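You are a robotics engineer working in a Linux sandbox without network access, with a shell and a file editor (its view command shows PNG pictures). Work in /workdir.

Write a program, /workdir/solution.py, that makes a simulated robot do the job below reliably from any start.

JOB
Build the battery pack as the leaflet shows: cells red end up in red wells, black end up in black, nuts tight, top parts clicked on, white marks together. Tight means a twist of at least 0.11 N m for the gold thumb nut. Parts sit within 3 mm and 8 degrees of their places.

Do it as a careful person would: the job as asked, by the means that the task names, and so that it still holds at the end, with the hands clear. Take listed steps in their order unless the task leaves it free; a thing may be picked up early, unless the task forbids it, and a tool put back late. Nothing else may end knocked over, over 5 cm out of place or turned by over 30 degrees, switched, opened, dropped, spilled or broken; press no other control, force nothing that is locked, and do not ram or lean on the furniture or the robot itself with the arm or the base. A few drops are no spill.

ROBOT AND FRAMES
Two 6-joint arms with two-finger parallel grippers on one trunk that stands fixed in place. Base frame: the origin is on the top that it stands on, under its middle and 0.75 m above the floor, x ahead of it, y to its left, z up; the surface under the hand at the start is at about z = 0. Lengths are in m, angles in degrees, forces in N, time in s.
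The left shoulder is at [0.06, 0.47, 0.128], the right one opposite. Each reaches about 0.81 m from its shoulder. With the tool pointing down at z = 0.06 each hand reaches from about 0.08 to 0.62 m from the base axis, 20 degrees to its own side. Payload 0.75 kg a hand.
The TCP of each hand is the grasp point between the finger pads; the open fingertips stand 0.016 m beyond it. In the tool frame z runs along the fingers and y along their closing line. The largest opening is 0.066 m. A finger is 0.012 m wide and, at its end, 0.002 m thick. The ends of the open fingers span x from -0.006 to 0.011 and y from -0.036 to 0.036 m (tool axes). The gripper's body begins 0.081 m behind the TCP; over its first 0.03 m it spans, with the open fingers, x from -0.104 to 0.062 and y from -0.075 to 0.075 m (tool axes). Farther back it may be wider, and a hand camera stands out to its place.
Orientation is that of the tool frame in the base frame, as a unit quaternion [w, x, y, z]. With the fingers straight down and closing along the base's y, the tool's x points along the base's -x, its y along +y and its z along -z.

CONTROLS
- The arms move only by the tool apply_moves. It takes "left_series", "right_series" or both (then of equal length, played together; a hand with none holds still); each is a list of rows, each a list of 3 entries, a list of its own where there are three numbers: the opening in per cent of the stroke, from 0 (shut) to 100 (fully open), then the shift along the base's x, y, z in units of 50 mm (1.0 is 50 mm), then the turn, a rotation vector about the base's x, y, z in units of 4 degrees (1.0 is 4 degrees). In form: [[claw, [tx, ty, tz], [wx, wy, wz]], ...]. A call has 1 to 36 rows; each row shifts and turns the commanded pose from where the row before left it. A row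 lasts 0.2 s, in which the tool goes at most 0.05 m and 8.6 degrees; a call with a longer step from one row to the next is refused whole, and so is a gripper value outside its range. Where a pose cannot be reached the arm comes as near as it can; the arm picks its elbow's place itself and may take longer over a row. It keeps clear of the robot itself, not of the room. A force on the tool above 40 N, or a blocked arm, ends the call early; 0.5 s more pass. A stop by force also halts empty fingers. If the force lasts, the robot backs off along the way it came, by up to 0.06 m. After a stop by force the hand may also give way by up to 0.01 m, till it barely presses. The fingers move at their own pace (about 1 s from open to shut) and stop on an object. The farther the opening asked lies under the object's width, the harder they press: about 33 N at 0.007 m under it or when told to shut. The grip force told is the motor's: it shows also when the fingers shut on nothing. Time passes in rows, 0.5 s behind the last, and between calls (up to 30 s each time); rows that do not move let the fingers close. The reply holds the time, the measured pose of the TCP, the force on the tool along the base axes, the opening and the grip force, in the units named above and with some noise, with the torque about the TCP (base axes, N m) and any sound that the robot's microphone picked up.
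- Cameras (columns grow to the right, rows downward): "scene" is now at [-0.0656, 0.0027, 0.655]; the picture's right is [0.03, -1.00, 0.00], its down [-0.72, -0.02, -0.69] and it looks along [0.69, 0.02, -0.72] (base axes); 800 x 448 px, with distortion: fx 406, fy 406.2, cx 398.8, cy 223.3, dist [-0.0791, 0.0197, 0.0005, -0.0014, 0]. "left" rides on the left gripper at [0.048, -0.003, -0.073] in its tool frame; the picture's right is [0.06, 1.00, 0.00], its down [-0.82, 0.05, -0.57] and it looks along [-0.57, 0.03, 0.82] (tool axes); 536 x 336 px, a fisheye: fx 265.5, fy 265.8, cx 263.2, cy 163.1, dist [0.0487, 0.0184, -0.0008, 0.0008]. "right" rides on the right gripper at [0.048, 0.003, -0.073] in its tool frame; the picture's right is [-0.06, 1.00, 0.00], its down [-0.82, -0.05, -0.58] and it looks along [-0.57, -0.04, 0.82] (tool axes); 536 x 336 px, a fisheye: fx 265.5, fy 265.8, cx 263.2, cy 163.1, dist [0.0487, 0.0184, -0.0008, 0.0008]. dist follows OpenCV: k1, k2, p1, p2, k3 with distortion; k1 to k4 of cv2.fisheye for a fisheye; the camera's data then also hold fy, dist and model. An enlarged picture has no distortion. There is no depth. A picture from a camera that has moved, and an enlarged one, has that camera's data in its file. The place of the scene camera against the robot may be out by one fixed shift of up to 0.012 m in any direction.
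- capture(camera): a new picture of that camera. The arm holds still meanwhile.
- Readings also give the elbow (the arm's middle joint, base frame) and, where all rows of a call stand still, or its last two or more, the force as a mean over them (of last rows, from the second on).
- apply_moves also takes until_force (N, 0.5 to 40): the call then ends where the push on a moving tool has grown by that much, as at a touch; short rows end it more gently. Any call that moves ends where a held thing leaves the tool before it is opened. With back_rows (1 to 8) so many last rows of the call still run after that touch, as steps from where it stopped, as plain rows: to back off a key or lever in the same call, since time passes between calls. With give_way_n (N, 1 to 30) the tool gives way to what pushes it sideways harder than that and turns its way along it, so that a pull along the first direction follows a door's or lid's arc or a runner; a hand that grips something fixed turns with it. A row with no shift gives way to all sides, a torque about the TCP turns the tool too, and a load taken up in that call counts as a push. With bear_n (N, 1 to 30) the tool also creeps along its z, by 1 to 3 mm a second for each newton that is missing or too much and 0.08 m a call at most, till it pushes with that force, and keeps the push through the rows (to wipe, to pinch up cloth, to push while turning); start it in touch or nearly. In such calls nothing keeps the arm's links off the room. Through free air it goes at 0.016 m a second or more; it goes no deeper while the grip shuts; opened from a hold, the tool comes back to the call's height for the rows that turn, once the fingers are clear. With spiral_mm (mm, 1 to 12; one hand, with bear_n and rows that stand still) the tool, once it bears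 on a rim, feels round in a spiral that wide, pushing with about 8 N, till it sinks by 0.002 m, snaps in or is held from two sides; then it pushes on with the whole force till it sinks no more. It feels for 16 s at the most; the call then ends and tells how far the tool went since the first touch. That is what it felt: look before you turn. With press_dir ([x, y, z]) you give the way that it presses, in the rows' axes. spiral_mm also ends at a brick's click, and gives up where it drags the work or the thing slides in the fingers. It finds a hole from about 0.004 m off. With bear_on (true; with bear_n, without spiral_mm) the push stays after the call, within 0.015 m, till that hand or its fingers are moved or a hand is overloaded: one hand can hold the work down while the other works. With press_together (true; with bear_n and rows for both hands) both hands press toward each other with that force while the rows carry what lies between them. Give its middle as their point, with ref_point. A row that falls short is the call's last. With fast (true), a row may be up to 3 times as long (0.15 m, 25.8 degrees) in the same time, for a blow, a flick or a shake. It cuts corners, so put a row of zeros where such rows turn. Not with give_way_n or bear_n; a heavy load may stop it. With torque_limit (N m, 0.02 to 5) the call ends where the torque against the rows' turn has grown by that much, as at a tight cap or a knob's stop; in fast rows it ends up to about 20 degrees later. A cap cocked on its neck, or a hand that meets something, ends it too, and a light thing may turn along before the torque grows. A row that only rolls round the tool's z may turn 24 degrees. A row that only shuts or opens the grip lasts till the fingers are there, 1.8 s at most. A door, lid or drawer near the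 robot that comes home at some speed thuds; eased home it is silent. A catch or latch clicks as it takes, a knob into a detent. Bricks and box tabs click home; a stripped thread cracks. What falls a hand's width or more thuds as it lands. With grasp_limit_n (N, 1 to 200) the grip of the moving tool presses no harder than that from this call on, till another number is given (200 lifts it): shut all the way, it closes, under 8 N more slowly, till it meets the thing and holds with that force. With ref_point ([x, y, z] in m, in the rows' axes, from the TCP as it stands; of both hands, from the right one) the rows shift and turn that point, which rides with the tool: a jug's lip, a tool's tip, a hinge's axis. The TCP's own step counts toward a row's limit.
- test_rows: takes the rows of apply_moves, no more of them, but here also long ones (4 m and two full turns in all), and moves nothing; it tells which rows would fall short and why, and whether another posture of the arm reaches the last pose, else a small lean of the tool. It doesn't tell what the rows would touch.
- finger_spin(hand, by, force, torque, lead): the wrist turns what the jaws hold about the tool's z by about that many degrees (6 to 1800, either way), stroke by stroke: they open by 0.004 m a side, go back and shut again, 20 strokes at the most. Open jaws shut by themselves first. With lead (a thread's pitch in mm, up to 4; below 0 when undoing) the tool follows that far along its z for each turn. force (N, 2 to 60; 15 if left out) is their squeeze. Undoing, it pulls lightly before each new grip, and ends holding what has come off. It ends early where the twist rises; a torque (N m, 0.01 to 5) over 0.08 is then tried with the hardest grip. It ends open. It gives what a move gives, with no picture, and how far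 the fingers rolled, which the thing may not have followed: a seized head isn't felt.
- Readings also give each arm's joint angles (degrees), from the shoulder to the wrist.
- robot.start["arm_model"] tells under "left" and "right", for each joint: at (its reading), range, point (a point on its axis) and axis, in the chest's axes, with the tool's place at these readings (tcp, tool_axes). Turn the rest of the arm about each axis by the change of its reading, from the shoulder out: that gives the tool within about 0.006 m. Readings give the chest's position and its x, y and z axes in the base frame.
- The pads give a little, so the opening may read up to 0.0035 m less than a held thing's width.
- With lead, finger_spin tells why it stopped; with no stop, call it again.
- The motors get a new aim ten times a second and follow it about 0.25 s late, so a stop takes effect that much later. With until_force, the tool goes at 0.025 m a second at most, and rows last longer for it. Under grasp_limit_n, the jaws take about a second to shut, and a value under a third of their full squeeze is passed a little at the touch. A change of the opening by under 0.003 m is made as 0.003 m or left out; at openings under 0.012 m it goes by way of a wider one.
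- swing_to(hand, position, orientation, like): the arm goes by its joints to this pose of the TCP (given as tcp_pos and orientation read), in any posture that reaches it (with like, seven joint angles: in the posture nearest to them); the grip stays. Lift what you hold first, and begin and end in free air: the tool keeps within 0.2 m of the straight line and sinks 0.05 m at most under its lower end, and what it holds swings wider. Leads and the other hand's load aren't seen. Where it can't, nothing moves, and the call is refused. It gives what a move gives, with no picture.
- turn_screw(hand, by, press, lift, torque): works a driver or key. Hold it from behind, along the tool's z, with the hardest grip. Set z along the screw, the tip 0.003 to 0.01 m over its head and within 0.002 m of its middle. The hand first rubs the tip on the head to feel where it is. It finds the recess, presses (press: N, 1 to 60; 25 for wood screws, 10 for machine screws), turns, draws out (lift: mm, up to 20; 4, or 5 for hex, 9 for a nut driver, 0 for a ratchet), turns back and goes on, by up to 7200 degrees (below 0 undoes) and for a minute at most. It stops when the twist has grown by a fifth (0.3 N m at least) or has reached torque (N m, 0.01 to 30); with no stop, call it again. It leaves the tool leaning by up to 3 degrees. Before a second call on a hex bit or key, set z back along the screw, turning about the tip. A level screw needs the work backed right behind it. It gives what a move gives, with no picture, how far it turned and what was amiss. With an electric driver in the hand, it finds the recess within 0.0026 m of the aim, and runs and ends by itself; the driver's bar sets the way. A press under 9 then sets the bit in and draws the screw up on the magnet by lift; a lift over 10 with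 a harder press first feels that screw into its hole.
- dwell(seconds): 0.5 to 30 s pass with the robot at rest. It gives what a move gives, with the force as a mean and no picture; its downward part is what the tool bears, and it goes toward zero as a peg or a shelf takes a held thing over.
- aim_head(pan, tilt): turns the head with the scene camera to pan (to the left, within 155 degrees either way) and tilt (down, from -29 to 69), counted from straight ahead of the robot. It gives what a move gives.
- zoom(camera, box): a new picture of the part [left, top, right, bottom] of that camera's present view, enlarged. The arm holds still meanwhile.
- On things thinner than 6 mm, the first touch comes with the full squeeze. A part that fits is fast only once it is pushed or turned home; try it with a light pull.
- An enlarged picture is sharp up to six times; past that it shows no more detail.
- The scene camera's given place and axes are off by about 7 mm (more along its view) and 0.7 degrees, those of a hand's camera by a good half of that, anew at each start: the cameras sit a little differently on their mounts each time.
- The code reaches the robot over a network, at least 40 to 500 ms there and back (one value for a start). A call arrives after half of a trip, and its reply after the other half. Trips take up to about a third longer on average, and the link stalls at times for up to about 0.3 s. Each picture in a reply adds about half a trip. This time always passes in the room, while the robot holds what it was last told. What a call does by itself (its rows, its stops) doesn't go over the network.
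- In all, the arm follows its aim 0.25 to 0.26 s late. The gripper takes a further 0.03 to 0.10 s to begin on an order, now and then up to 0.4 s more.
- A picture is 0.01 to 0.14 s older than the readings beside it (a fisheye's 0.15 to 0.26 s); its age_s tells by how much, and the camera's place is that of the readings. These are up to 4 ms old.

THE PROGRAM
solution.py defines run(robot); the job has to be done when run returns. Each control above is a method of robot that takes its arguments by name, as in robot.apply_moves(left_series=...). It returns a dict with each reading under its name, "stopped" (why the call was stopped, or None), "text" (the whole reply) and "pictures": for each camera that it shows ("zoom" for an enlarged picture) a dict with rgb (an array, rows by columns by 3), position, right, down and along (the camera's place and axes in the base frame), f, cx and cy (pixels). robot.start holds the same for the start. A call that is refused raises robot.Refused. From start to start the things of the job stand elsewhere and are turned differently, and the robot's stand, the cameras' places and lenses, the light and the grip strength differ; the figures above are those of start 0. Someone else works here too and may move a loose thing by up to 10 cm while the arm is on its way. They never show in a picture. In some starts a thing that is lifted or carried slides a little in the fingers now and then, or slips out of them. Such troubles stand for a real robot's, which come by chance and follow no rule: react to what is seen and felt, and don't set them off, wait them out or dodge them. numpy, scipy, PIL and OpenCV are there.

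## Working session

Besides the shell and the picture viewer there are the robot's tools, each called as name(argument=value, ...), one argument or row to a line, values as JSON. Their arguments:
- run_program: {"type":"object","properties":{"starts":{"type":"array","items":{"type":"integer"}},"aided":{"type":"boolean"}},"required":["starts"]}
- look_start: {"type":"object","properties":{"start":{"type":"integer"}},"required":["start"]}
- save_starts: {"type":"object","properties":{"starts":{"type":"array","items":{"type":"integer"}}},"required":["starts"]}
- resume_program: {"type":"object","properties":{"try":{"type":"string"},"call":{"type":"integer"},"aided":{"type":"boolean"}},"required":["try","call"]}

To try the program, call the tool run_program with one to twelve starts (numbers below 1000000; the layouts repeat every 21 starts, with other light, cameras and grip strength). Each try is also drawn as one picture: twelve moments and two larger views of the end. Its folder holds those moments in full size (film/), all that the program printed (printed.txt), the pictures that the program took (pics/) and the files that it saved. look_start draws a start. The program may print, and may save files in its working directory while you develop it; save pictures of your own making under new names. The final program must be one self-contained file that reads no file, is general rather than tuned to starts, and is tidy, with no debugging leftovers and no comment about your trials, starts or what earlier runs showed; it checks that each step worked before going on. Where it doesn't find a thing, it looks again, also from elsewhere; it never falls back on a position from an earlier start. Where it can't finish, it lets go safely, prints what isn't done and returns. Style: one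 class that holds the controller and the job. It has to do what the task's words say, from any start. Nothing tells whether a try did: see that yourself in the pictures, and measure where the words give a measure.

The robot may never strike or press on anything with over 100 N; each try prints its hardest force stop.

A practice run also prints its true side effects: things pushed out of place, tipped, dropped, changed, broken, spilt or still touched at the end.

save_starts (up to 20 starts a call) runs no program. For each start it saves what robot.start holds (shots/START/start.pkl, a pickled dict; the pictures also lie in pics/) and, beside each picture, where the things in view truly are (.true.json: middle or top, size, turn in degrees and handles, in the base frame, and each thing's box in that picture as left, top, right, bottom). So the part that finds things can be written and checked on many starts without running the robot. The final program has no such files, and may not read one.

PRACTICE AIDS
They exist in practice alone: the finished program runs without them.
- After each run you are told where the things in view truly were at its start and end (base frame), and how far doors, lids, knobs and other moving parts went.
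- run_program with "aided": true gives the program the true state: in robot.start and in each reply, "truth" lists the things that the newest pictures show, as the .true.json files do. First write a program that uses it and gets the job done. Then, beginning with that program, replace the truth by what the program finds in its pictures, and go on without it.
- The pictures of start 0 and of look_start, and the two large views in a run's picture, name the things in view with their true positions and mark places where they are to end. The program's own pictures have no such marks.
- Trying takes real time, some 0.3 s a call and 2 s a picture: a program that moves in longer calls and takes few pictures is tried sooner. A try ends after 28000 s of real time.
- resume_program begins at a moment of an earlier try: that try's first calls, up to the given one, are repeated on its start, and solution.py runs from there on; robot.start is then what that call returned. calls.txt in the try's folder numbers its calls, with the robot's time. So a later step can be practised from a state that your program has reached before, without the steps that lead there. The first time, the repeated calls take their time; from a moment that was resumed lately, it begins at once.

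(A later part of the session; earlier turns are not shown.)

```bash
cd /workdir && cat src/25_parts.py src/40_class.py
```

```text
# ---------------------------------------------------------------- the kit

WELLS = [(x, y, RED if (x > 0) == (y == 0) else BLACK) for x in (16.5, -16.5) for y in (38, 0, -38)]
POSTS = (78, -78)
TRAY_FLOOR, WELL_FLOOR, SPACER_SEAT, LINK_SEAT, COVER_SEAT, STUD_TOP = 5, 12, 56, 71, 93, 107
CELL_LENGTH, COVER_FACE = 65, 6
NUT_OPENING, SWING_STEP = 36, 7.5
STUD_AT, SOCKET_AT, FRAME_AT = (12, 40), (-12, 16), (0, -27)

HOLDER = solid(*[tube(colour, x, y, (WELL_FLOOR, 26), 13.45, 9.6) for x, y, colour in WELLS],
               *[tube(WHITE, x, y, (WELL_FLOOR - 0.2, WELL_FLOOR + 0.1), 6) for x, y, _ in WELLS],
               *[tube(BLACK, 0, y, (WELL_FLOOR, SPACER_SEAT), 8.3) for y in POSTS],
               *[tube(BLACK, 0, y, (SPACER_SEAT, COVER_SEAT), 5) for y in POSTS],
               *[tube(STEEL, 0, y, (COVER_SEAT, STUD_TOP), 2.4) for y in POSTS],
               box(YELLOW, 34.3, 75.2, (WELL_FLOOR, 20), 7.6, 9), box(WHITE, 38, 0, (WELL_FLOOR, 12.2), 4.6, 35))
HOLDER_PLATE = solid(box(GREY, 0, 0, (0, WELL_FLOOR), 45, 95))
FITTINGS = [*frame(GREY, 0, 0, (0, 4.4), 140, 420, 3.8),
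            *[tube(GREY, x, y, (0, 14), 12.9, 10.5) for x in (25, 85) for y in (-170, -225, -280)],
            *[box(GREY, -75, -250 + y, (0, 11.5), 34.7, 3.7) for y in (-55, 55)],
            *[box(GREY, -80, 250 + y, (0, 11.5), 32.5, 3.7) for y in (-55, 55)],
            box(GREY, 0, 250, (0, 8.4), 5.5, 17)]
TRAY, TRAY_FITTINGS = solid(box(GREY, 0, 0, (-TRAY_FLOOR, 0), 140, 420), *FITTINGS), solid(*FITTINGS)
BENCH = solid(box(MAT, -150, 0, (-TRAY_FLOOR - 30, -TRAY_FLOOR), 340, 700))

LEAFLET_FOOT = solid(box(STEEL, 0, 0, (0, 2), 96, 210))
LEAFLET_SHEET = solid(hull(WHITE, [(x + dx, y, z + 0.6 * dx) for x, z in ((96, 4), (-54, 265)) for dx in (0, -3)
                                   for y in (-210, 210)]))
LEAFLET_RIBS = solid(hull(ANY, [(x, y, z) for x, z in ((90, 2), (-85, 2), (-25, 200)) for y in (-128, 128)]))

UPRIGHT, INVERTED, ON_SIDE, ON_EDGE = np.eye(3), turn(180 * X), turn(90 * Y), turn(90 * X)
SPINS = np.arange(0, 360, 15)
LEANS = np.arange(-175, 181, 5)


def grasps(point, width, azimuths, cost=0.0, leans=LEANS, deeper=0.0, higher=0.0):
    """Grasps with the fingertips' middle at a point of the part, for each azimuth and lean of the tool.

    A leaning tool goes so much deeper and higher, which keeps the fingertips' corners well placed.
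    """
    found = []
    for azimuth, lean in itertools.product(azimuths, leans):
        slant = np.sin(np.radians(lean))
        ahead = deeper * slant * turn(azimuth * Z) @ X + higher * abs(slant) * Z
        found.append(Record(T=pose(point + ahead, tool(azimuth, lean)) @ pose(-TIP), width=width, cost=cost))
    return found


def kind(name, shape, colours, spins, rests, holds, gates, push):
    """A kind of part.

    colours mark it in a picture, spins are the turns that leave it alike and rests its ways to lie;
    gates are the heights over its seat at which it meets something, and push is the force that seats it.
    """
    shape.least, shape.ample, shape.probes = 3, 25, thinned(shape.points, 6)
    return Record(name=name, shape=shape, colours=colours, spins=hinge(2, np.array(spins)), rests=rests,
                  grasps=holds, gates=gates, push=push)


FROM_ABOVE, FROM_BELOW = LEANS[np.abs(LEANS) <= 90], LEANS[np.abs(LEANS) >= 90]
ALONG_X, ALONG_Y = (0, 180), (90, 270)

CELL = kind('cell', solid(tube(BLACK, 0, 0, (0, 11.3), 9), tube(TEAL, 0, 0, (11.3, 52.7), 9),
                          tube(RED, 0, 0, (52.7, CELL_LENGTH), 9), tube(STEEL, 0, 0, (CELL_LENGTH, 65.2), 4.2)),
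            [TEAL], SPINS, [UPRIGHT, INVERTED, ON_SIDE],
            [grasp for depth, cost in ((15, 0), (10, 1)) for z, leans in ((65 - depth, FROM_ABOVE), (depth, FROM_BELOW))
             for grasp in grasps(z * Z, 18, [0], cost, leans, 2.5)], [14], 10)
SPACER = kind('spacer frame', solid(*[tube(WHITE, x, y, (0, 10), 12.85, 9.6) for x, y, _ in WELLS],
                                    *[tube(WHITE, 0, y, (0, 10), 10.5, 5.6) for y in POSTS],
                                    box(WHITE, 0, 0, (0, 10), 4, 70),
                                    *[box(WHITE, x, y, (3, 10), 2.6, 8) for x in (-16.5, 16.5) for y in (-19, 19)]),
              [WHITE], (0, 180), [UPRIGHT],
              [g for y in (0, 38, -38) for g in grasps(np.array([0, y, 3]), 58.7, ALONG_Y, abs(y) / 20, FROM_ABOVE, 2)] +
              grasps(np.array([0, -78, 3]), 21, range(30, 151, 15), 4, FROM_ABOVE, 2) +
              grasps(np.array([0, -78, 3]), 21, range(210, 331, 15), 4, FROM_ABOVE, 2), [37, 21], 6)
LINK = kind('link', solid(*[tube(ORANGE, x, 0, (0, 10), 12.45) for x in (-16.5, 16.5)],
                          box(ORANGE, 0, 0, (7, 10), 16.5, 9), box(ORANGE, 0, 0, (10, 22), 16, 5.9)),
            [ORANGE], (0, 180), [UPRIGHT, INVERTED, ON_EDGE],
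            grasps(np.array([0, 0, 15]), 12, [0], 0, FROM_ABOVE) +
            grasps(np.array([0, 0, 15.5]), 32, [90], 0.5, FROM_ABOVE, 1) +
            grasps(np.array([0, 0, 5]), 58, [90], 2, LEANS), [7], 8)
COVER = kind('cover', solid(box(BLUE, 0, 0, (1.8, COVER_FACE), 27.8, 91.9),
                            *[tube(BLACK, 0, y, (5.9, 6.05), 3.3) for y in POSTS],
                            tube(YELLOW, *STUD_AT, (6, 15.3), 5.4), box(GREEN, *SOCKET_AT, (6, 14), 5.4, 17.1),
                            *frame(BLACK, *FRAME_AT, (6, 11.3), 12.8, 20.8, 2.4),
                            box(WHITE, 17.1, FRAME_AT[1], (6, 6.2), 2.2, 6)),
             [BLUE], (0,), [UPRIGHT, INVERTED],
             [grasp for y, aside in ((0, 0), (30, 2), (-30, 2), (55, 5), (-55, 5)) for z, shallow in ((0, 0), (2.8, 2))
              for grasp in grasps(np.array([0, y, z]), 56, ALONG_Y, aside + shallow, FROM_ABOVE, 0, 5)], [14], 5)
NUT = kind('nut', solid(tube(GOLD, 0, 0, (0, 5), 6.3), tube(GOLD, 0, 0, (5, 14), 11),
                        tube(BLACK, 0, 0, (-0.05, 14.05), 2.7)),
           [GOLD], SPINS, [UPRIGHT, turn(45 * Y), INVERTED, ON_SIDE], grasps(np.array([0, 0, 8]), 22, [0], 0, LEANS, 2), [8.5], 3)
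CAP = kind('cap', solid(tube(YELLOW, 0, 0, (0, 15.5), 8.8)),
           [GOLD], SPINS, [UPRIGHT, ON_SIDE], grasps(np.array([0, 0, 8]), 17.6, [0], 0, LEANS, 2), [9.5], 28)
FUSE = kind('fuse', solid(box(GREEN, 0, 0, (9.8, 28), 3.8, 14), box(GREEN, 0, 0, (28, 31), 4.9, 14.6),
                          *[box(WHITE, 0, y, (0, 9.8), 0.4, 4.1) for y in (-8.5, 8.5)]),
            [GREEN], (0, 180), [turn(86 * Y), UPRIGHT],
            [grasp for z in (19, 23) for grasp in grasps(np.array([0, 0, z]), 28, [0], z / 4 - 4.25, LEANS)] +
            grasps(np.array([0, 0, 18]), 8, [90], 0, FROM_ABOVE), [8], 28)
MODULE = kind('module', solid(box(BLACK, 0, 0, (0, 10.2), 9.9, 18.1), box(RED, 0, 0, (10.2, 12), 12.55, 20.05),
                              *[box(BLACK, -3, y, (12, 12.4), 5.3, 4.1) for y in (-12, 0, 12)],
                              box(WHITE, 9.9, 0, (12, 12.2), 2.1, 7)),
              [RED], (0,), [UPRIGHT, INVERTED],
              grasps(np.array([0, 0, 9.5]), 25, ALONG_Y, 0, LEANS) +
              grasps(np.array([0, 0, 9.5]), 40, ALONG_X, 0.3, LEANS), [5.5], 28)
BASE = kind('holder', HOLDER, [RED], (0,), [UPRIGHT], [], [], 0)
KIT = [(COVER, 1), (CELL, 6), (SPACER, 1), (LINK, 3), (FUSE, 1), (MODULE, 1), (NUT, 2), (CAP, 1)]


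def target_place(name, kind, at, R=UPRIGHT, on=None):
    """A place of the pack, in the frame of the holder or of the part that it lies on."""
    return Record(name=name, kind=kind, T=pose(at, R), on=on)


PLACES = ([target_place('a cell in a red well', CELL, [x, y, WELL_FLOOR]) for x, y, colour in WELLS if colour == RED]
          + [target_place('a cell in a black well', CELL, [x, y, WELL_FLOOR + CELL_LENGTH], INVERTED)
             for x, y, colour in WELLS if colour == BLACK]
          + [target_place('the spacer frame', SPACER, [0, 0, SPACER_SEAT])]
          + [target_place('a link', LINK, [0, y, LINK_SEAT]) for y in (-38, 0, 38)]
          + [target_place('the cover', COVER, [0, 0, COVER_SEAT])]
          + [target_place('a thumb nut', NUT, [0, y, COVER_SEAT + COVER_FACE]) for y in POSTS]
          + [target_place('the balance module', MODULE, [*FRAME_AT, COVER_FACE], on=COVER),
             target_place('the fuse', FUSE, [*SOCKET_AT, COVER_FACE], on=COVER),
             target_place('the dust cap', CAP, [*STUD_AT, COVER_FACE], on=COVER)])
# ---------------------------------------------------------------- the controller and the job

class PackBuilder:
    """Drives the arms and cameras, keeps a model of the bench, and builds the pack.

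    A step that does not work out raises RuntimeError; the job then looks at the bench anew and tries again.
    """

    def __init__(self, robot):
        self.robot = robot
        self.lenses = dict(robot.start['pictures'])
        self.fixtures, self.parts = [], []
        self.eye = self.holder = self.tray = self.plate = None
        self.clicks = 0
        self.arms = [self.new_arm('left', 1), self.new_arm('right', -1)]

    # ------------------------------------------------------------ readings

    def new_arm(self, name, side):
        arm = Record(name=name, side=side, shoulder=np.array([60, 470 * side, 128]), claw=100, held=None, width=0,
                     errors=np.zeros(len(ERROR_SPREAD)), doubt=np.diag(ERROR_SPREAD ** 2), way=np.zeros(6), T=None)
        self.read_arm(arm, self.robot.start)
        arm.given_mount = arm.mount = inverse(tool_pose(arm.shoulder, arm.read)) @ camera_pose(self.lenses[name])
        self.trust(arm)
        return arm

    def call(self, control, **arguments):
        reply = getattr(self.robot, control)(**arguments)
        self.clicks += any(sound in reply['text'] for sound in ('click', 'snap'))
        for arm in self.arms:
            if arm.name + '_tcp_pos' in reply:
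                self.read_arm(arm, reply)
        return reply

    def read_arm(self, arm, reply):
        arm.opening, arm.moment = 1000 * reply[arm.name + '_opening'], np.array(reply[arm.name + '_moment'])
        R = Rotation.from_quat(np.roll(reply[arm.name + '_orientation'], -1)).as_matrix()
        self.follow(arm, pose(1000 * np.array(reply[arm.name + '_tcp_pos']), R))

    def follow(self, arm, reading):
        """Takes in a reading of the hand's pose; what was known to hold only near the last one fades."""
        arm.read = joint_angles(arm.shoulder, reading)
        if arm.T is not None:
            fade = np.ones(len(arm.errors))
            fade[-6:] = np.exp(-apart(arm.T, true_pose(arm, arm.read)) @ [1, 3] / 200)
            arm.errors, arm.doubt = fade * arm.errors, np.outer(fade, fade) * arm.doubt
            arm.doubt += np.diag((1 - fade ** 2) * ERROR_SPREAD ** 2)
        self.picture_arm(arm)

    def picture_arm(self, arm):
        arm.base, arm.T = arm.shoulder + arm.errors[6:9], true_pose(arm, arm.read)
        arm.bodies = arm_bodies(arm.base, arm.T, arm.opening)
        if arm.held:
            arm.held.T = arm.T @ arm.grip

    def other(self, arm):
        return self.arms[arm is self.arms[0]]

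    # ------------------------------------------------------------ moving

    def trust(self, arm):
        """Takes a free arm to be at rest where its command, its sag and its friction put it."""
        arm.aim = arm.read
        arm.command = tool_pose(arm.shoulder, arm.read + sag(arm.read) + FRICTION * arm.way)

    def play(self, arm, path, rest=1, push=None, **limits):
        """Plays a path of joint readings and returns why it was cut short, if it was.

        Each joint is led by its sag and its friction, and by what it takes to bear down with the forces of a push.
        """
        rows = []
        for k, read in enumerate(path):
            arm.way = np.where(np.abs(read - arm.aim) > 0.003, np.sign(read - arm.aim), arm.way)
            lead = sag(read) + FRICTION * arm.way
            if push:
                lever = np.degrees(jacobian(arm.base, read + arm.errors[:6], push.point)[2])
                lead = lead - push.forces[k] * lever / STIFFNESS
            target = tool_pose(arm.shoulder, read + lead)
            twist = twist_between(arm.command, target)
            count = int(max(norm(twist[:3]) / 48, norm(twist[3:]) / 8.3)) + 1
            rows += [[arm.claw, list(twist[:3] / count / 50), list(twist[3:] / count / 4)]] * count
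            arm.aim, arm.command = read, target
        rows += [[arm.claw, [0, 0, 0], [0, 0, 0]]] * rest
        for first in range(0, len(rows), 36):
            reply = self.call('apply_moves', **{arm.name + '_series': rows[first:first + 36]}, **limits)
            if reply['stopped']:
                arm.aim, arm.command = arm.read, tool_pose(arm.shoulder, arm.read)
                return reply['stopped']
            if 'out of reach' in reply['text']:
                self.trust(arm)
                return 'a pose was out of reach'
        return None

    def drive(self, arm, path, rest=1, push=None):
        """Plays a path that has to run to its end."""
        if stopped := self.play(arm, path, rest, push):
            self.play(arm, [arm.aim], 2)
            self.trust(arm)
            raise RuntimeError(f'the {arm.name} arm was stopped ({stopped})')

    def set_jaws(self, arm, opening):
        arm.claw = float(np.clip(100 * opening / FULL_OPENING, 0, 100))
        self.drive(arm, [], rest=3)

    def glide(self, arm, T, pace=10):
        """Moves the hand on a straight line."""
        start = true_pose(arm, arm.aim)
        count = int(apart(start, T) @ [1, 3] / pace) + 1
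        self.drive(arm, [reading_for(arm, between(start, T, (k + 1) / count)) for k in range(count)])

    def nudge(self, arm, T, point, slack, pace=6):
        """Moves the hand a short way, sparing joints that would have to turn back against their friction.

        slack tells how much a miss of the point and of the hand's turn matters along each axis.
        """
        wanted = wrap(reading_for(arm, T) - arm.aim)
        J = jacobian(arm.base, arm.aim + arm.errors[:6], point) / np.array(slack)[:, None]
        choices = []
        for used in itertools.product((0, 1), repeat=6):
            A = J * used
            step = np.linalg.solve(A.T @ A + 1e-3 * np.eye(6), A.T @ J @ wanted)
            unsure = (step * arm.way < 0) * 0.7 * FRICTION + 0.03 * np.abs(step) + 0.01 * np.array(used)
            choices.append((norm(J @ (step - wanted)) ** 2 + norm(J * unsure) ** 2, step))
        step = min(choices, key=lambda choice: choice[0])[1]
        count = int(norm(jacobian(arm.base, arm.aim)[:3] @ step) / pace) + 1
        self.drive(arm, [arm.aim + step * (k + 1) / count for k in range(count)])

    def settle(self, arm, T, point, slack, tries=6):
        """Nudges a free hand till it is at a pose, within the slack."""
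        local = place(inverse(T), point)
        for _ in range(tries):
            self.trust(arm)
            miss = np.r_[place(arm.T, local) - point, twist_between(T, arm.T)[3:]]
            if norm(miss / slack) < 1.2:
                break
            self.nudge(arm, T, point, slack)
< truncated lines 260-275 >
...       return max(np.abs(b - a).max() / 6, apart(true_pose(arm, a), true_pose(arm, b))[0] / 35) + 1e-3

        def cost_of(a, b, limit):
            cost = 0
            for share in np.linspace(1, 0, int(1.5 * rows_for(a, b)) + 1, endpoint=False):
                hand = true_pose(arm, a + share * (b - a))
                movers = arm_bodies(arm.base, hand, arm.opening) + ([body(arm.held.shape, hand @ arm.grip)] if arm.held else [])
                gone, left = apart(hand, arm.T)[0], apart(hand, T)[0]
                cost += min(crowding(movers, obstacles, min(25, 0.4 * gone, 0.4 * left)), 100 if gone < 30 else BLOCKED)
                if cost > limit:
                    break
            return cost

        best, corners = BLOCKED, None
        for lifts in sorted(itertools.product((0, 4, 9, 16, 26, 40), repeat=2), key=sum):
            way = [start, start - lifts[0] * np.eye(6)[1], goal - lifts[1] * np.eye(6)[1], goal]
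            cost = 0.15 * sum(map(rows_for, way, way[1:]))
            for a, b in ((way[1], way[2]), (way[0], way[1]), (way[2], way[3])):
                if cost < best and norm(b - a) > 0:
                    cost += cost_of(a, b, best - cost)
            if cost < best:
                best, corners = cost, way
        if corners is None:
            raise RuntimeError(f'no clear way for the {arm.name} arm')
        marks = np.cumsum([0] + list(map(rows_for, corners, corners[1:])))
        count = int(marks[-1]) + 4
        speeds = np.minimum(np.minimum(np.arange(1, count + 1) / 2, np.arange(count, 0, -1) / 4), 1)
        along = np.cumsum(speeds) / speeds.sum() * marks[-1]
        self.trust(arm)
        self.drive(arm, np.array([np.interp(along, marks, joint) for joint in np.transpose(corners)]).T)
        self.trust(arm)

    def park(self, arm):
        T = pose([330, 620 * arm.side, 260], tool(30 * arm.side, 0))
        if apart(arm.T, T)[0] > 60:
            self.travel(arm, T)

    # ------------------------------------------------------------ looking

    def scene(self):
        return self.fixtures + self.parts + self.arms[0].bodies + self.arms[1].bodies

    def head_view(self, points):
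        picture = self.call('zoom', camera='scene', box=zoom_box(self.lenses['scene'], place(inverse(self.eye), points)))
        return make_view(picture['pictures']['zoom'], self.eye, self.scene())

    def hand_view(self, arm, points):
        box = zoom_box(self.lenses[arm.name], place(inverse(arm.T @ arm.mount), points))
        picture = self.call('zoom', camera=arm.name, box=box)['pictures']['zoom']
        self.follow(arm, camera_pose(picture) @ inverse(arm.given_mount))
        return make_view(picture, arm.T @ arm.mount, [thing for thing in self.scene() if not among(thing, arm.bodies[4:])])

    def both_views(self, arm, points):
        head, hand = self.head_view(points), self.hand_view(arm, points)
        head.scene = self.scene()
        return head, hand

    def hand_freedom(self, arm, view):
        """The unknown motion of a hand with all that rides on it, as far as the arm's errors leave it open."""
        free = freedom([view] + arm.bodies + ([arm.held] if arm.held else []), arm.T[:3, 3], 1, 1)
        free.map = error_map(arm, arm.read)
        free.prior = free.map @ arm.doubt @ free.map.T + np.diag(np.repeat([0.15, 0.04], 3) ** 2)
        return free

    def pack(self):
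        return [self.holder, self.plate] + [part for part in self.parts if part.place]

    def pack_freedom(self, shift):
        """The unknown slide of the holder on the tray, with all that is seated on it."""
        return freedom(self.pack(), self.holder.T[:3, 3], [shift, shift, 0.001], [0.001, 0.001, shift / 2])

    def learn(self, arm, free, view):
        """Updates the arm's errors from where its hand was seen; a great surprise shakes what was learnt before."""
        if free.step @ inverse(free.prior) @ free.step > 40:
            more = np.diag(ERROR_SPREAD ** 2) / 4
            arm.doubt, free.prior = arm.doubt + more, free.prior + free.map @ more @ free.map.T
        gain = arm.doubt @ free.map.T @ inverse(free.prior)
        seen = arm.bodies[4].T
        arm.errors = arm.errors + gain @ free.step
        arm.doubt = arm.doubt - gain @ (free.prior - free.doubt) @ gain.T
        arm.errors[-6:] += twist_between(true_pose(arm, arm.read), seen)
        arm.mount = inverse(seen) @ view.T
        if arm.held:
            arm.grip = inverse(seen) @ arm.held.T
        self.picture_arm(arm)

    def look(self, arm, points, subjects, reach=3):
        """Measures a hand and some parts from both sides. Subjects pairs each part with its doubt in mm and degrees."""
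        head, hand = views = self.both_views(arm, points)
        free = self.hand_freedom(arm, hand)
        parts = [part for part, _, _ in subjects]
        pairs = list(itertools.product(views, parts + arm.bodies[:2] + [self.holder])) + [(hand, self.tray)]
        fit(pairs, [free, freedom([hand], hand.T[:3, 3], 0.15, 0.05), self.pack_freedom(0.7)]
            + [freedom([part], middle(part), shift, twist) for part, shift, twist in subjects], reach)
        for part in parts:
            part.score = agreement(views, part)[0]
            if part.score < 0.5:
                refit(views, part)
        share, count = agreement(views, self.holder)
        if count > 120 and share < 0.25:
            raise RuntimeError('the holder has moved')
        self.learn(arm, free, hand)
        return views

    def floor(self, point):
        return TRAY_FLOOR * (np.abs(place(inverse(self.tray.T), point)[:2]) < TRAY.high[:2]).all()

    def find_fixtures(self):
        """Finds the holder on its tray, which also tells how the head camera truly sits, and the leaflet."""
        self.call('aim_head', pan=0, tilt=52)
        self.lenses['scene'] = self.call('capture', camera='scene')['pictures']['scene']
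        self.eye = camera_pose(self.lenses['scene'])
        for y in (0, 200, -200):
            view = self.head_view(around([490, y, 20], [170, 250, 20]))
            found = [recognise(view, blob, [BASE], lambda _: TRAY_FLOOR + WELL_FLOOR)
                     for blob in blobs(view, RED) if 300 < blob.point[0] < 700 and blob.area > 500]
            if any(holder.score > 0.5 for holder in found):
                break
        else:
            raise RuntimeError('the holder was not found')
        seen = max(found, key=lambda holder: holder.score).T
        T = pose([*seen[:2, 3], TRAY_FLOOR], turn(heading(seen[:, 0]) * Z))
        self.eye = shifted(self.eye, T[:3, 3] - seen[:3, 3])
        self.fixtures = [body(shape, T) for shape in (HOLDER, TRAY, HOLDER_PLATE, BENCH)]
        self.holder, self.tray, self.plate = self.fixtures[:3]
        close = self.head_view(place(T, around([0, 0, 50], [60, 110, 60])))
        views = self.tiles() + [close]
        frees = [freedom(views, self.eye[:3, 3], 7, 0.7), freedom(self.fixtures, T[:3, 3], [30, 30, 0.01], [0.001, 0.001, 3])]
        fit([(close, self.holder)], frees, 5)
        fit([(close, self.holder)] + [(view, self.tray) for view in views[:-1]], frees, 8)
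        self.eye = close.T
        view = self.head_view(around([200, 0, 0], [170, 480, 0]))
        leaflet = [body(shape, leaflet_pose(view).T) for shape in (LEAFLET_FOOT, LEAFLET_SHEET, LEAFLET_RIBS)]
        view.scene += leaflet
        fit([(view, thing) for thing in leaflet[:2]], [freedom(leaflet, middle(leaflet[0]), [10, 10, 0.01], [0.01, 0.01, 3])], 8)
        if agreement([view], leaflet[0])[0] < 0.4:
            raise RuntimeError('the leaflet was not found')
        self.fixtures += leaflet

    def tiles(self):
        return [self.head_view(place(self.tray.T, around([-10, y, 20], [190, 230, 20]))) for y in (0, -360, 360)]

    def missing(self):
        return [kind for kind, count in KIT if sum(part.kind is kind for part in self.parts) < count]

    def search(self, view, close_up):
        """Adds the missing parts that a view shows; close_up takes a view of some points by the same camera."""
        for colour in (BLUE, TEAL, WHITE, ORANGE, GREEN, RED, GOLD):
            tried = []
            while kinds := [kind for kind in self.missing() if colour in kind.colours]:
                rest = unexplained(view)
                fresh = [blob for blob in blobs(rest, colour) if blob.area > 120 and in_frame(view, blob.pixel, 40)
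                         and self.on_bench(blob.point) and all(norm(blob.pixel - pixel) > 5 for pixel in tried)]
                if not fresh:
                    break
                tried.append(fresh[0].pixel)
                size = max(kind.shape.radius for kind in kinds)
                close = unexplained(close_up(around(fresh[0].point, [1.2 * size, 1.2 * size, 20])))
                part = recognise(close, Record(point=fresh[0].point, pixel=project(close, fresh[0].point)), kinds, self.floor)
                if part.score > 0.36:
                    part.place, part.fast = None, False
                    self.parts.append(part)
                    view.scene = view.scene + [part]

    def on_bench(self, point):
        x, y, _ = place(inverse(self.tray.T), point)
        return -260 < x < 200 and abs(y) < 620

    def loose(self, kind=None):
        return [part for part in self.parts if not part.place and among(kind, (None, part.kind))
                and not among(part, [arm.held for arm in self.arms])]

    def find_pack(self, view):
        """Follows the holder, which lies loose on the tray, and looks for it farther off if it was moved."""
        pack, marks = self.pack(), [self.holder] + [part for part in self.pack()[2:] if part.kind is COVER]
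        before, found = [thing.T for thing in pack], []
        for yaw in (None, 0, 15, -15, 30, -30, 50, -50, 70, -70, 90, -90):
            for thing, T in zip(pack, before):
                thing.T = about(before[0][:3, 3], (yaw or 0) * Z) @ T
            if yaw is not None:
                rough_fit([(view, pack)], [freedom(pack, self.holder.T[:3, 3], [100, 100, 0.001], 0.001)], 120)
                fit([(view, mark) for mark in marks], [self.pack_freedom(10)], 10)
            fit([(view, mark) for mark in marks], [self.pack_freedom(2)], 4)
            share, count = agreement([view], self.holder)
            found.append((share + 0.15 * (yaw is None), [thing.T for thing in pack]))
            if share > 0.5 or (yaw is None and count < 60):
                break
        for thing, T in zip(pack, max(found, key=lambda one: one[0])[1]):
            thing.T = T

    def survey(self):
        """Forgets the loose parts that are no longer where they were, and looks for those that are missing."""
        views = self.tiles()
        self.find_pack(views[0])
        for part in self.loose():
            share, count = agreement(views, part)
            if count > 15 and share < 0.3:
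                self.forget(part)
        for view in views:
            view.scene = self.scene()
            self.search(view, self.head_view)

    def hunt(self, kind):
        """Looks for a part with the arms out of the way, and then from above with the cameras of the hands."""
        for arm in self.arms:
            self.park(arm)
        self.survey()
        for x, y in itertools.product((90, -110), (110, -110, 330, -330)):
            if self.loose(kind):
                break
            spot, arm = place(self.tray.T, [x, y, 0]), self.arms[y < 0]
            self.park(self.other(arm))
            self.go_to_best(arm, [pose(spot, tool(azimuth, lean)) @ pose(-290 * arm.mount[:3, 2] - arm.mount[:3, 3])
                                  for azimuth in range(0, 360, 30) for lean in (-35, -25, -15)], FULL_OPENING)
            self.search(self.hand_view(arm, around(spot, [130, 140, 0])), lambda points: self.hand_view(arm, points))

    def best_pose(self, arms, poses, opening, without=None):
        """The arm and the one of these hand poses that suit each other best."""
        choices = []
        for arm in arms:
            obstacles, costs = self.obstacles(without=without), posture_cost(arm, np.array(poses))
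            choices += [(costs[k] + crowding(arm_bodies(arm.base, poses[k], opening), obstacles), arm, poses[k])
                        for k in costs.argsort()[:40]]
        cost, arm, T = min(choices, key=lambda choice: choice[0])
        if cost >= BLOCKED:
            raise RuntimeError('no hand can get there')
        return arm, T

    def go_to_best(self, arm, poses, opening):
        self.travel(*self.best_pose([arm], poses, 90), opening)

    def find_mount(self, arm):
        """Finds how a hand's camera truly sits, from the outlines of the fingers at two openings against the tray."""
        spots = [place(self.holder.T, [x, arm.side * y, z]) for x in (-90, -50) for y in (230, 300) for z in (125, 150)]
        self.go_to_best(arm, [pose(spot, tool(0, 0)) for spot in spots], 50)
        pairs = []
        for opening in (50, 16):
            self.set_jaws(arm, opening)
            view = self.hand_view(arm, place(arm.T, around(TIP - 15 * Z, [20, 45, 25])))
            pairs += [(view, tip) for tip in arm.bodies[:2]]
        views = [view for view, _ in pairs[::2]]
        shifts = np.array(list(itertools.product(range(-11, 12), range(-11, 12), range(-17, 18)))) @ view.T[:3, :3].T
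        best = shifts[sum(darkness(view, tip, shifts) for view, tip in pairs).argmax()]
        for view in views:
            view.T = shifted(view.T, best)
        fit(pairs, [freedom(views, view.T[:3, 3], 1.5, 0.4)], 1.5)
        arm.mount = inverse(arm.T) @ view.T
        self.note('mount', arm, pairs)

    def calibrate(self, arm):
        """Learns an arm's errors from views of the holder in several postures."""
        self.find_mount(arm)
        centre = place(self.holder.T, [0, 0, 30])
        azimuth = heading(centre - arm.base)
        for turned, lean, rolled, reach in ((0, 20, 0, 45), (25, 35, 35, 25), (-25, 25, -35, 15)):
            self.go_to_best(arm, [pose(centre + lift * Z, tool(azimuth + turned, lean + more) @ turn(rolled * Z))
                                  @ pose([-40, 0, -140]) for more in (0, 10, 20) for lift in (0, 30, 60, 90)], 30)
            head, hand = self.both_views(arm, np.vstack([place(arm.T, around(TIP - 15 * Z, [20, 35, 25])),
                                                         place(self.holder.T, around([0, 0, 50], [45, 95, 55]))]))
            free = self.hand_freedom(arm, hand)
            rough_fit([(hand, [self.holder]), (head, arm.bodies[:5])], [free], reach)
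            marks = [(hand, self.holder), (hand, self.tray)]
            fit(marks + [(hand, part) for part in self.parts], [free], 10)
            fit(marks, [free], 8)
            fit(marks + list(itertools.product((head, hand), arm.bodies[:2])), [free, freedom([hand], hand.T[:3, 3], 1, 0.2)], 3)
            if agreement([hand], self.holder)[0] > 0.4:
                self.learn(arm, free, hand)
            self.picture_arm(arm)
        self.park(arm)
```

```bash
cd /workdir && cat src/45_handling.py
```

```text
    # ------------------------------------------------------------ planning

    def site(self, arm, part, holds, poses, play, lift=35):
        """All ways for an arm to hold a part at each of these poses, by pose, spin and grasp, with their costs.

        The jaws open by the play there, and the hand has to come from so far above; with no lift, it is in the air.
        """
        spun = np.array(poses)[:, None] @ part.kind.spins
        hands = spun[:, :, None] @ np.array([hold.T for hold in holds])
        cost = posture_cost(arm, hands) + [1 + hold.cost / 2 for hold in holds]
        return Record(arm=arm, shape=part.shape, holds=holds, poses=spun, play=play, lift=lift, hands=hands,
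                      cost=cost, least=cost.min(1), known=set(), obstacles=self.obstacles(without=part))

    def examine(self, site, index):
        """What the arm would touch or hide in one way to hold a part, as a cost."""
        arm, T = site.arm, site.hands[index]
        opening = min(site.holds[index[2]].width + site.play, FULL_OPENING)
        away = shifted(T, site.lift * Z) if site.lift else T @ pose(-40 * Z)
        if (cost := posture_cost(arm, away, 24)) >= BLOCKED:
            return BLOCKED
        bodies = arm_bodies(arm.base, T, opening)
        if (near := crowding(bodies, site.obstacles)) >= BLOCKED:
            return BLOCKED
        hidden = cast(bodies[2:], self.eye[:3, 3], unit(place(T, [TIP]) - self.eye[:3, 3]))[3][0] >= 0
        return (near + crowding(bodies[:5], obstacle_set([body(site.shape, site.poses[index[:2]])])) + 2 * hidden
                + (cost + crowding(arm_bodies(arm.base, away, opening), site.obstacles)) / 4)

    def cheapest(self, steps):
        """The cheapest route along some steps (see cheapest_chain); only what seems cheapest is examined."""
        def charge(site, index, cost):
            site.cost[index] += cost
            site.least[index[0]] = site.cost[index[0]].min(0)
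            return cost

        best = Record(cost=BLOCKED / 5, stops=[])
        for count in range(3000 if all(steps) else 0):
            cost, stops = cheapest_chain(steps)
            if cost + count / 50 >= best.cost:
                break
            for site, index in sorted(stops, key=lambda stop: len(stop[0].poses)):
                if index not in site.known and cost < best.cost:
                    site.known.add(index)
                    cost += charge(site, index, self.examine(site, index) - 1)
            meeting = [arm_bodies(site.arm.base, site.hands[index], 40)[4:] for site, index in stops if not site.lift]
            if cost < best.cost and meeting and crowding(meeting[0], obstacle_set(meeting[1])) > 1:
                charge(*stops[2], 3)
            elif cost < best.cost:
                best = Record(cost=cost, stops=[
                    Record(arm=site.arm, aloft=not site.lift, T=site.poses[index[:2]], spin=index[1],
                           hold=site.holds[index[2]]) for site, index in stops])
        return best

    def resting_poses(self, part, R):
        """Poses in which a part, lying as the rotation tells, could be laid down on free spots of the tray or mat."""
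        others = [thing for thing in self.obstacles(without=part).bodies if not among(thing.shape, (TRAY, BENCH))]
        spots = [(x, y, self.floor(place(self.tray.T, [x, y, 0])) - TRAY_FLOOR)
                 for x in (-105, -70, -20, 40) for y in range(-540, 541, 40)]
        turns = [turn(yaw * Z) @ R for yaw in range(0, 360 // len(part.kind.spins) if abs(R[2, 2]) > 0.9 else 360, 15)]
        centre = part.shape.middle
        poses = np.array([self.tray.T @ pose(spot - (R @ centre) * [1, 1, 0] - (part.shape.points @ R[2]).min() * Z, R)
                          for spot in spots for R in turns])
        ground = place(poses, part.shape.probes) * [1, 1, 0] + (TRAY_FLOOR + 4) * Z
        return list(poses[gaps(ground, others + [body(TRAY_FITTINGS, self.tray.T)], 14).min(1) > 13])

    def makeshifts(self, arm, part):
        """Some grasps, askew or off centre if need be, by which an arm can take a part from where it lies."""
        holds = []
        for hold, skew, aside, along in itertools.product(part.kind.grasps[::2], (0, 12, -12, 24, -24), (0, 5, -5), (0, 5, -5)):
            width = (hold.width + 10 * abs(np.sin(np.radians(skew)))) / np.cos(np.radians(skew))
            T = part.T @ hold.T
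            T = about(place(T, TIP), skew * Z) @ shifted(T, along * np.cross(T[:3, 1], Z)) @ pose(aside * Y)
            holds.append(Record(T=inverse(part.T) @ T, width=width, cost=hold.cost + (abs(skew) + abs(aside) + abs(along)) / 3))
        site = self.site(arm, part, holds, [part.T], 14)
        order = np.argsort(site.cost + np.random.default_rng(0).uniform(0, 6, site.cost.shape), axis=None)[:1500]
        ways = (index for index in zip(*np.unravel_index(order, site.cost.shape)) if site.cost[index] < BLOCKED)
        return list(itertools.islice((holds[index[2]] for index in ways if self.examine(site, index) < 20), 30))

    def legs(self, part, arms, first, last, holds=None):
        """For each arm, the pair of sites between which it could carry a part; first and last give their poses and room."""
        legs = []
        for arm in arms:
            usable = holds(arm, part) if holds else part.kind.grasps
            for poses, *room in (first, last):
                if usable and len(poses) == 1:
                    least = self.site(arm, part, usable, poses, *room).least[0]
                    usable = list(itertools.compress(usable, least < BLOCKED))
            if usable:
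                legs.append([self.site(arm, part, usable, *end) for end in (first, last)])
        return legs

    def routes(self, part, seat):
        """Ever more roundabout routes to a seat: directly, from hand to hand, or by laying the part down on the way."""
        start, end = ([part.T], 14), ([seat], 7, part.kind.gates[0] + 28)
        yield [self.legs(part, self.arms, start, end)]
        if part.kind is CELL:
            aloft = [pose(point, turn(yaw * Z) @ ON_SIDE) @ pose(-CELL.shape.middle) for yaw in range(0, 360, 30)
                     for point in ([430, -130, 170], [430, 130, 170], [480, 0, 220])], 20, 0
            for giver in sorted(self.arms, key=lambda arm: norm(arm.base - middle(part))):
                yield [self.legs(part, [giver], start, aloft), self.legs(part, [self.other(giver)], aloft, end)]
        if poses := self.resting_poses(part, part.kind.rests[0]):
            laid_down = poses, 14
            onward = self.legs(part, self.arms, laid_down, end)
            yield [self.legs(part, self.arms, start, laid_down), onward]
            away = self.legs(part, self.arms, start, laid_down, self.makeshifts)
            yield [away, onward]
            holds = part.kind.grasps[::len(part.kind.grasps) // 100 + 1]
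            yield [away, self.legs(part, self.arms, laid_down, laid_down, lambda *_: holds), onward]

    def plan(self, parts, seat):
        """The best route by which one of some parts can get to a seat; roundabout ones are tried only as needed."""
        parts, found = sorted(parts, key=lambda part: norm(middle(part) - seat[:3, 3])), []
        for count, choices in enumerate(itertools.zip_longest(*[self.routes(part, seat) for part in parts], fillvalue=[[]])):
            for part, steps in zip(parts, choices):
                route = self.cheapest(steps)
                found += [Record(part=part, **vars(route))] if route.stops else []
                if len(found) > 1 and min(one.cost for one in found) < 22 + 8 * count:
                    break
            if found and min(one.cost for one in found) < 22 + 8 * count:
                break
        if not found:
            raise RuntimeError('no way was found to bring a part to its place')
        return min(found, key=lambda one: one.cost)

    def way_for_held(self, arm, choices, lift=35):
        """The best pose for the held part as it truly lies in the fingers, from the first list of poses that has one."""
        hold = Record(T=inverse(arm.grip), width=arm.width, cost=0)
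        for poses in filter(None, choices):
            if stops := self.cheapest([[[self.site(arm, arm.held, [hold], poses, 7, lift)] * 2]]).stops:
                return stops[0]
        raise RuntimeError(f'the {arm.name} hand cannot set the {arm.held.kind.name} down as it holds it')

    # ------------------------------------------------------------ handling

    def region(self, arm, part, *poses):
        """The points that a picture of a part at some poses, and of the fingertips, has to hold."""
        corners = around(part.shape.middle, (part.shape.high - part.shape.low) / 2 + 8)
        tips = place(arm.T, around(TIP - 10 * Z, [12, arm.opening / 2 + 10, 15]))
        return np.vstack([tips] + [place(T, corners) for T in (part.T, *poses)])

    def forget(self, part):
        self.parts = [one for one in self.parts if one is not part]

    def close_on(self, arm, part, hold):
        """Shuts the fingers on a part and checks by their opening that it is between them."""
        self.set_jaws(arm, 0)
        if not -5 < arm.opening - hold.width < 2.5:
            self.set_jaws(arm, hold.width + 14)
            return False
        off_centre = place(inverse(arm.T) @ part.T @ hold.T, TIP)[1]
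        arm.held, arm.width, arm.grip = part, hold.width, pose(-off_centre * Y) @ inverse(arm.T) @ part.T
        return True

    def rise(self, arm, height):
        self.glide(arm, shifted(true_pose(arm, arm.aim), height * Z), 6)
        self.trust(arm)

    def pick(self, part, stop):
        arm, hold = stop.arm, stop.hold
        part.T = stop.T
        rise = place(part.T, part.shape.points)[:, 2].max() - place(part.T @ hold.T, TIP)[2] + 14
        self.park(self.other(arm))
        self.travel(arm, shifted(part.T @ hold.T, rise * Z), hold.width + 14)
        for doubt in (3, 1):
            self.look(arm, self.region(arm, part), [(part, doubt * np.array([1, 1, 0.8]), doubt)], 1 + doubt)
            if part.score < 0.28:
                self.forget(part)
                raise RuntimeError(f'the {part.kind.name} is no longer where it was')
            level(part)
            T = part.T @ hold.T
            self.settle(arm, shifted(T, (rise - 8) * Z), place(T, TIP) + rise * Z, [1, 1, 4, 1, 1, 1], 3)
        self.nudge(arm, T, place(T, TIP), [0.4, 0.4, 0.5, 0.5, 0.5, 0.5])
        self.settle(arm, T, place(T, TIP), [1, 1, 1, 1.2, 1.2, 1.2], 3)
        grasped = self.close_on(arm, part, hold)
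        self.rise(arm, rise + 12)
        if not grasped:
            raise RuntimeError(f'the fingers missed the {part.kind.name}')

    def look_at_held(self, arm, *poses, doubt=1.5, host=None):
        part = arm.held
        twist = 2.5 * doubt * min(1, 40 / part.shape.radius)
        self.look(arm, self.region(arm, part, *poses), [(part, doubt, twist)] + ([(host, 0.3, 0.15)] if host else []),
                  1.5 + doubt)
        if part.score < 0.35:
            raise RuntimeError(f'the {part.kind.name} has slipped')

    def let_go(self, arm, play=8):
        arm.held = None
        self.set_jaws(arm, arm.width + play)

    def hand_over(self, part, give, take):
        giver, taker = give.arm, take.arm
        self.travel(giver, give.T @ inverse(giver.grip))
        self.look_at_held(giver)
        hold = Record(T=inverse(give.T) @ take.T @ take.hold.T, width=take.hold.width)
        self.travel(taker, part.T @ hold.T @ pose(-45 * Z), hold.width + 24)
        for back in (22, 0):
            self.look(taker, self.region(taker, part), [(part, 1, 1)], 4)
            giver.grip = inverse(giver.T) @ part.T
            T = part.T @ hold.T @ pose(-back * Z)
            self.glide(taker, T, 6)
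            self.settle(taker, T, place(T, TIP), [0.8, 0.8, 0.8, 1.2, 1.2, 1.2], 4)
        if not self.close_on(taker, part, hold):
            raise RuntimeError('the second hand missed the cell')
        self.let_go(giver, 22)
        self.glide(giver, giver.T @ pose(-45 * Z), 8)
        self.park(giver)

    def lay_down(self, arm, *wishes):
        """Lays the held part on the tray: as wished, or else in any way that it can lie, or just as it is held."""
        part = arm.held
        anyhow = (self.resting_poses(part, R) for R in part.kind.rests + [part.T[:3, :3]])
        T = self.way_for_held(arm, itertools.chain([wishes], anyhow)).T
        self.travel(arm, shifted(T, 25 * Z) @ inverse(arm.grip))
        self.look(arm, self.region(arm, part), [(part, 1.5, 3)])
        self.glide(arm, shifted(T, 8 * Z) @ inverse(arm.grip), 6)
        self.settle(arm, shifted(T, 6 * Z) @ inverse(arm.grip), T[:3, 3], [3, 3, 2, 1, 1, 2], 2)
        self.glide(arm, shifted(T, -2 * Z) @ inverse(arm.grip), 3)
        self.let_go(arm, 12)
        part.T = T
        self.rise(arm, 30)
        self.look(arm, self.region(arm, part), [(part, 3, 3)], 5)

    def bear(self, arm, point, force):
        """Pushes straight down at a point, harder and harder up to a force or till a click, and eases off again."""
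        aim, clicks, reached = arm.aim, self.clicks, 0
        for stage in np.linspace(0, force, int(np.ceil(force / 10)) + 1)[1:]:
            stopped = self.play(arm, [aim] * 4, 3, Record(point=point, forces=np.linspace(reached, stage, 5)[1:]))
            self.note('bear', arm)
            reached = 0 if stopped else stage
            if stopped or self.clicks > clicks:
                break
        self.drive(arm, [aim] * 4, 1, Record(point=point, forces=np.linspace(reached, 0, 5)[1:]))

    def insert(self, arm, target):
        """Lowers the held part into its seat past each of its gates, feeling for the way where it is stopped."""
        part, host = arm.held, self.host(target)
        spin = part.kind.spins[self.way_for_held(arm, [[self.seat(target)]]).spin]
        foot = part.shape.middle - np.sign(target.T[2, 2]) * (part.shape.high - part.shape.low)[2] / 2 * Z
        long = norm(part.shape.high[:2]) / 60
        turns = [0.7 / max(long, 1)] * 2 + [3 if len(part.kind.spins) > 2 else min(0.3 / long, 0.8)]

        def seat():
            return self.seat(target) @ spin

        def offset():
            return np.r_[place(part.T, foot) - place(seat(), foot), twist_between(seat(), part.T)[5]]

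        def aim(height, lead=np.zeros(3)):
            T = shifted(about(seat()[:3, 3], lead[2] * Z) @ seat(), [*lead[:2], height])
            return T @ inverse(arm.grip), place(T, foot)

        def look(doubt):
            self.look_at_held(arm, seat(), doubt=doubt, host=host)
            self.note('looked', arm, seat())

        def feel(gate, attempt):
            lead = np.zeros(3)
            for k in range(9):
                self.nudge(arm, *aim(gate - min(3 + k, 5), lead), [0.15, 0.15, 1, *turns], 3)
                self.note('feel', arm, seat())
                if offset()[2] < gate - 2:
                    break
                bearing = 1.1 * k + 2.4 * attempt
                spot = (0.35 + 0.05 * attempt) * np.sqrt(k) * np.array([np.cos(bearing), np.sin(bearing), 0])
                lead = lead + np.clip(spot - offset()[[0, 1, 3]], -1.2, 1.2) * [1, 1, turns[2] < 3]
                lead = spot + np.clip(lead - spot, [-1.8, -1.8, -1], [1.8, 1.8, 1])
            self.trust(arm)

        self.travel(arm, aim(part.kind.gates[0] + 28)[0])
        look(2)
        for gate in part.kind.gates:
            for attempt in itertools.count():
                if offset()[2] < gate - 1.5:
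                    break
                if attempt == 6:
                    raise RuntimeError(f'the {part.kind.name} does not go into its place')
                self.glide(arm, aim(gate + 9)[0], 6)
                self.settle(arm, *aim(gate + 7), [0.8, 0.8, 2, *turns], 3)
                look(0.6)
                self.settle(arm, *aim(gate + 3.5), [0.5, 0.5, 1.5, *turns], 3)
                feel(gate, attempt)
                look(0.6)
        part.place = target
        if part.kind is NUT:
            self.swing(arm, arm.T, middle(part), 0, self.free_arc(arm, arm.T, part, self.obstacles()), 3)
            self.drive(arm, [arm.aim], 0)
        else:
            self.glide(arm, aim(-1)[0], 3)
            self.note('down', arm, seat())
            self.bear(arm, aim(0)[1], part.kind.push)
            self.note('pushed', arm, seat())

    def press(self, part):
        """Presses a part home with shut fingertips."""
        above = middle(part) + 100 * Z
        top = above - cast([part], above, -Z[None])[0][0] * Z
        turned = [tool(azimuth, lean) for azimuth in range(0, 360, 15) for lean in range(-50, 51, 10)]
        arm, T = self.best_pose(self.arms, [pose(top, R) @ pose(-TIP + 5 * np.sign(R[2, 0].round(3)) * X) for R in turned],
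                                0, part)
        hand = inverse(part.T) @ T
        self.park(self.other(arm))
        self.travel(arm, shifted(T, 20 * Z), 0)
        for height in (6, 3):
            self.look(arm, self.region(arm, part), [(part, 0.5, 0.5)])
            self.settle(arm, shifted(part.T @ hand, height * Z), top, [1, 1, 2, 2, 2, 2], 3)
        self.nudge(arm, shifted(part.T @ hand, -2 * Z), top, [0.4, 0.4, 1, 2, 2, 2], 3)
        self.bear(arm, top, 2 * part.kind.push if part.kind.push < 15 else 34)
        self.rise(arm, 25)
        self.set_jaws(arm, 40)
        return arm

    # ------------------------------------------------------------ the nuts

    def free_arc(self, arm, T, nut, obstacles):
        """By how many degrees a hand is free to go clockwise round a nut from a pose, with its elbow well bent."""
        last = joint_angles(arm.base, T)
        for degrees in np.arange(0, 166, SWING_STEP):
            hand = about(middle(nut), -degrees * Z) @ T
            q = joint_angles(arm.base, hand)
            if (np.abs(q - last).max() > 20 or q[2] - arm.errors[2] < 46 or posture_cost(arm, hand) > 3.6
                    or crowding(arm_bodies(arm.base, hand, NUT_OPENING), obstacles) > 6):
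                return max(degrees - SWING_STEP, 0)
            last = q
        return degrees

    def longest_stroke(self, nut):
        """The arm, its first pose and the arc of the longest stroke that turns a nut."""
        obstacles, strokes = self.obstacles(without=nut), []
        for arm, hold in itertools.product(self.arms, NUT.grasps):
            degrees = 0
            while degrees < 360 and hold.T[2, 2] < -0.55:
                T = nut.T @ hinge(2, -degrees) @ hold.T
                arc = self.free_arc(arm, T, nut, obstacles)
                strokes.append((arc - 60 * hold.T[2, 2], arm, T, arc))
                degrees += arc + SWING_STEP
        return max(strokes, key=lambda stroke: stroke[0])[1:]

    def swing(self, arm, T, axis, first, last, force=0, slide=0 * Z, **limits):
        """Takes a hand round an upright axis between two clockwise angles from a pose, bearing down with a force."""
        shares = np.linspace(0, 1, int(np.ceil(abs(last - first) / SWING_STEP)) + 1)[1:]
        path = [reading_for(arm, shifted(about(axis, -(first + share * (last - first)) * Z) @ T, share * slide))
                for share in shares]
        return self.play(arm, path, 2, Record(point=axis, forces=np.full(len(path), force)), **limits)

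    def pull_tight(self, arm, axis, arc):
        """Turns a held nut on in small steps till it resists firmly; returns the twist that it reached, in N m."""
        T, moments = arm.T, []
        for degrees in np.arange(0, min(arc, 44) + 1, 4):
            stopped = self.swing(arm, T, axis, degrees - 4, degrees, 7)
            moments.append(arm.moment @ arm.T[:3, 2] / arm.T[2, 2])
            self.note('twist', arm, moments)
            if stopped or np.mean(moments[-2:]) - moments[0] > 0.21:
                break
        return np.mean(moments[-2:]) - moments[0]

    def tighten(self, nut):
        """Runs a nut down stroke by stroke, and pulls it tight once it resists.

        Each stroke also draws the pack a little toward its first place, from which the strokes would make it creep.
        """
        def tie():
            nut.T = shifted(self.seat(nut.place), np.clip(self.miss(nut, nut.place)[1], -0.5, 6) * Z)

        def look():
            tie()
            self.look(arm, self.region(arm, nut), [(nut, [0.05, 0.05, 0.6], 0.05), (self.seated(COVER), 0.3, 0.15)])
            self.note('nut', nut)
            if nut.score < 0.25:
                nut.place = None
                raise RuntimeError('the nut is not on its stud')

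        tie()
        arm, T, arc = self.longest_stroke(nut)
        self.note('stroke', arm, T, arc)
        hand, home, resists = shifted(T, -middle(nut)), place(self.tray.T, nut.place.T[:3, 3]), False
        self.park(self.other(arm))
        self.travel(arm, shifted(T, 22 * Z), NUT_OPENING)
        look()
        self.settle(arm, shifted(hand, middle(nut) + 12 * Z), middle(nut), [1.5, 1.5, 3, 1, 1, 2], 3)
        for _ in range(int(3600 / max(arc, 40))):
            look()
            axis, seen, low = middle(nut), nut.T, self.miss(nut, nut.place)[1] < 1.8
            self.settle(arm, shifted(hand, axis), axis, [0.7, 0.7, 1, 0.8, 0.8, 3], 4)
            if not self.close_on(arm, nut, Record(T=inverse(seen) @ arm.T, width=NUT.grasps[0].width)):
                raise RuntimeError('the fingers missed the nut')
            start, slide = true_pose(arm, arm.aim), np.clip(0.2 * (home - axis), -1, 1) * [1, 1, 0]
            if resists:
                nut.fast, resists = self.pull_tight(arm, axis, arc) > 0.16 and low, False
            else:
                resists = bool(self.swing(arm, start, axis, 0, arc, 3, slide, torque_limit=0.1))
            self.drive(arm, [arm.aim], 0)
            self.let_go(arm, NUT_OPENING - arm.width)
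            self.trust(arm)
            nut.T = seen
            if nut.fast:
                break
            self.swing(arm, shifted(hand, axis + 1.5 * Z), axis, -twist_between(start, arm.T)[5], 0)
        self.rise(arm, 30)
```

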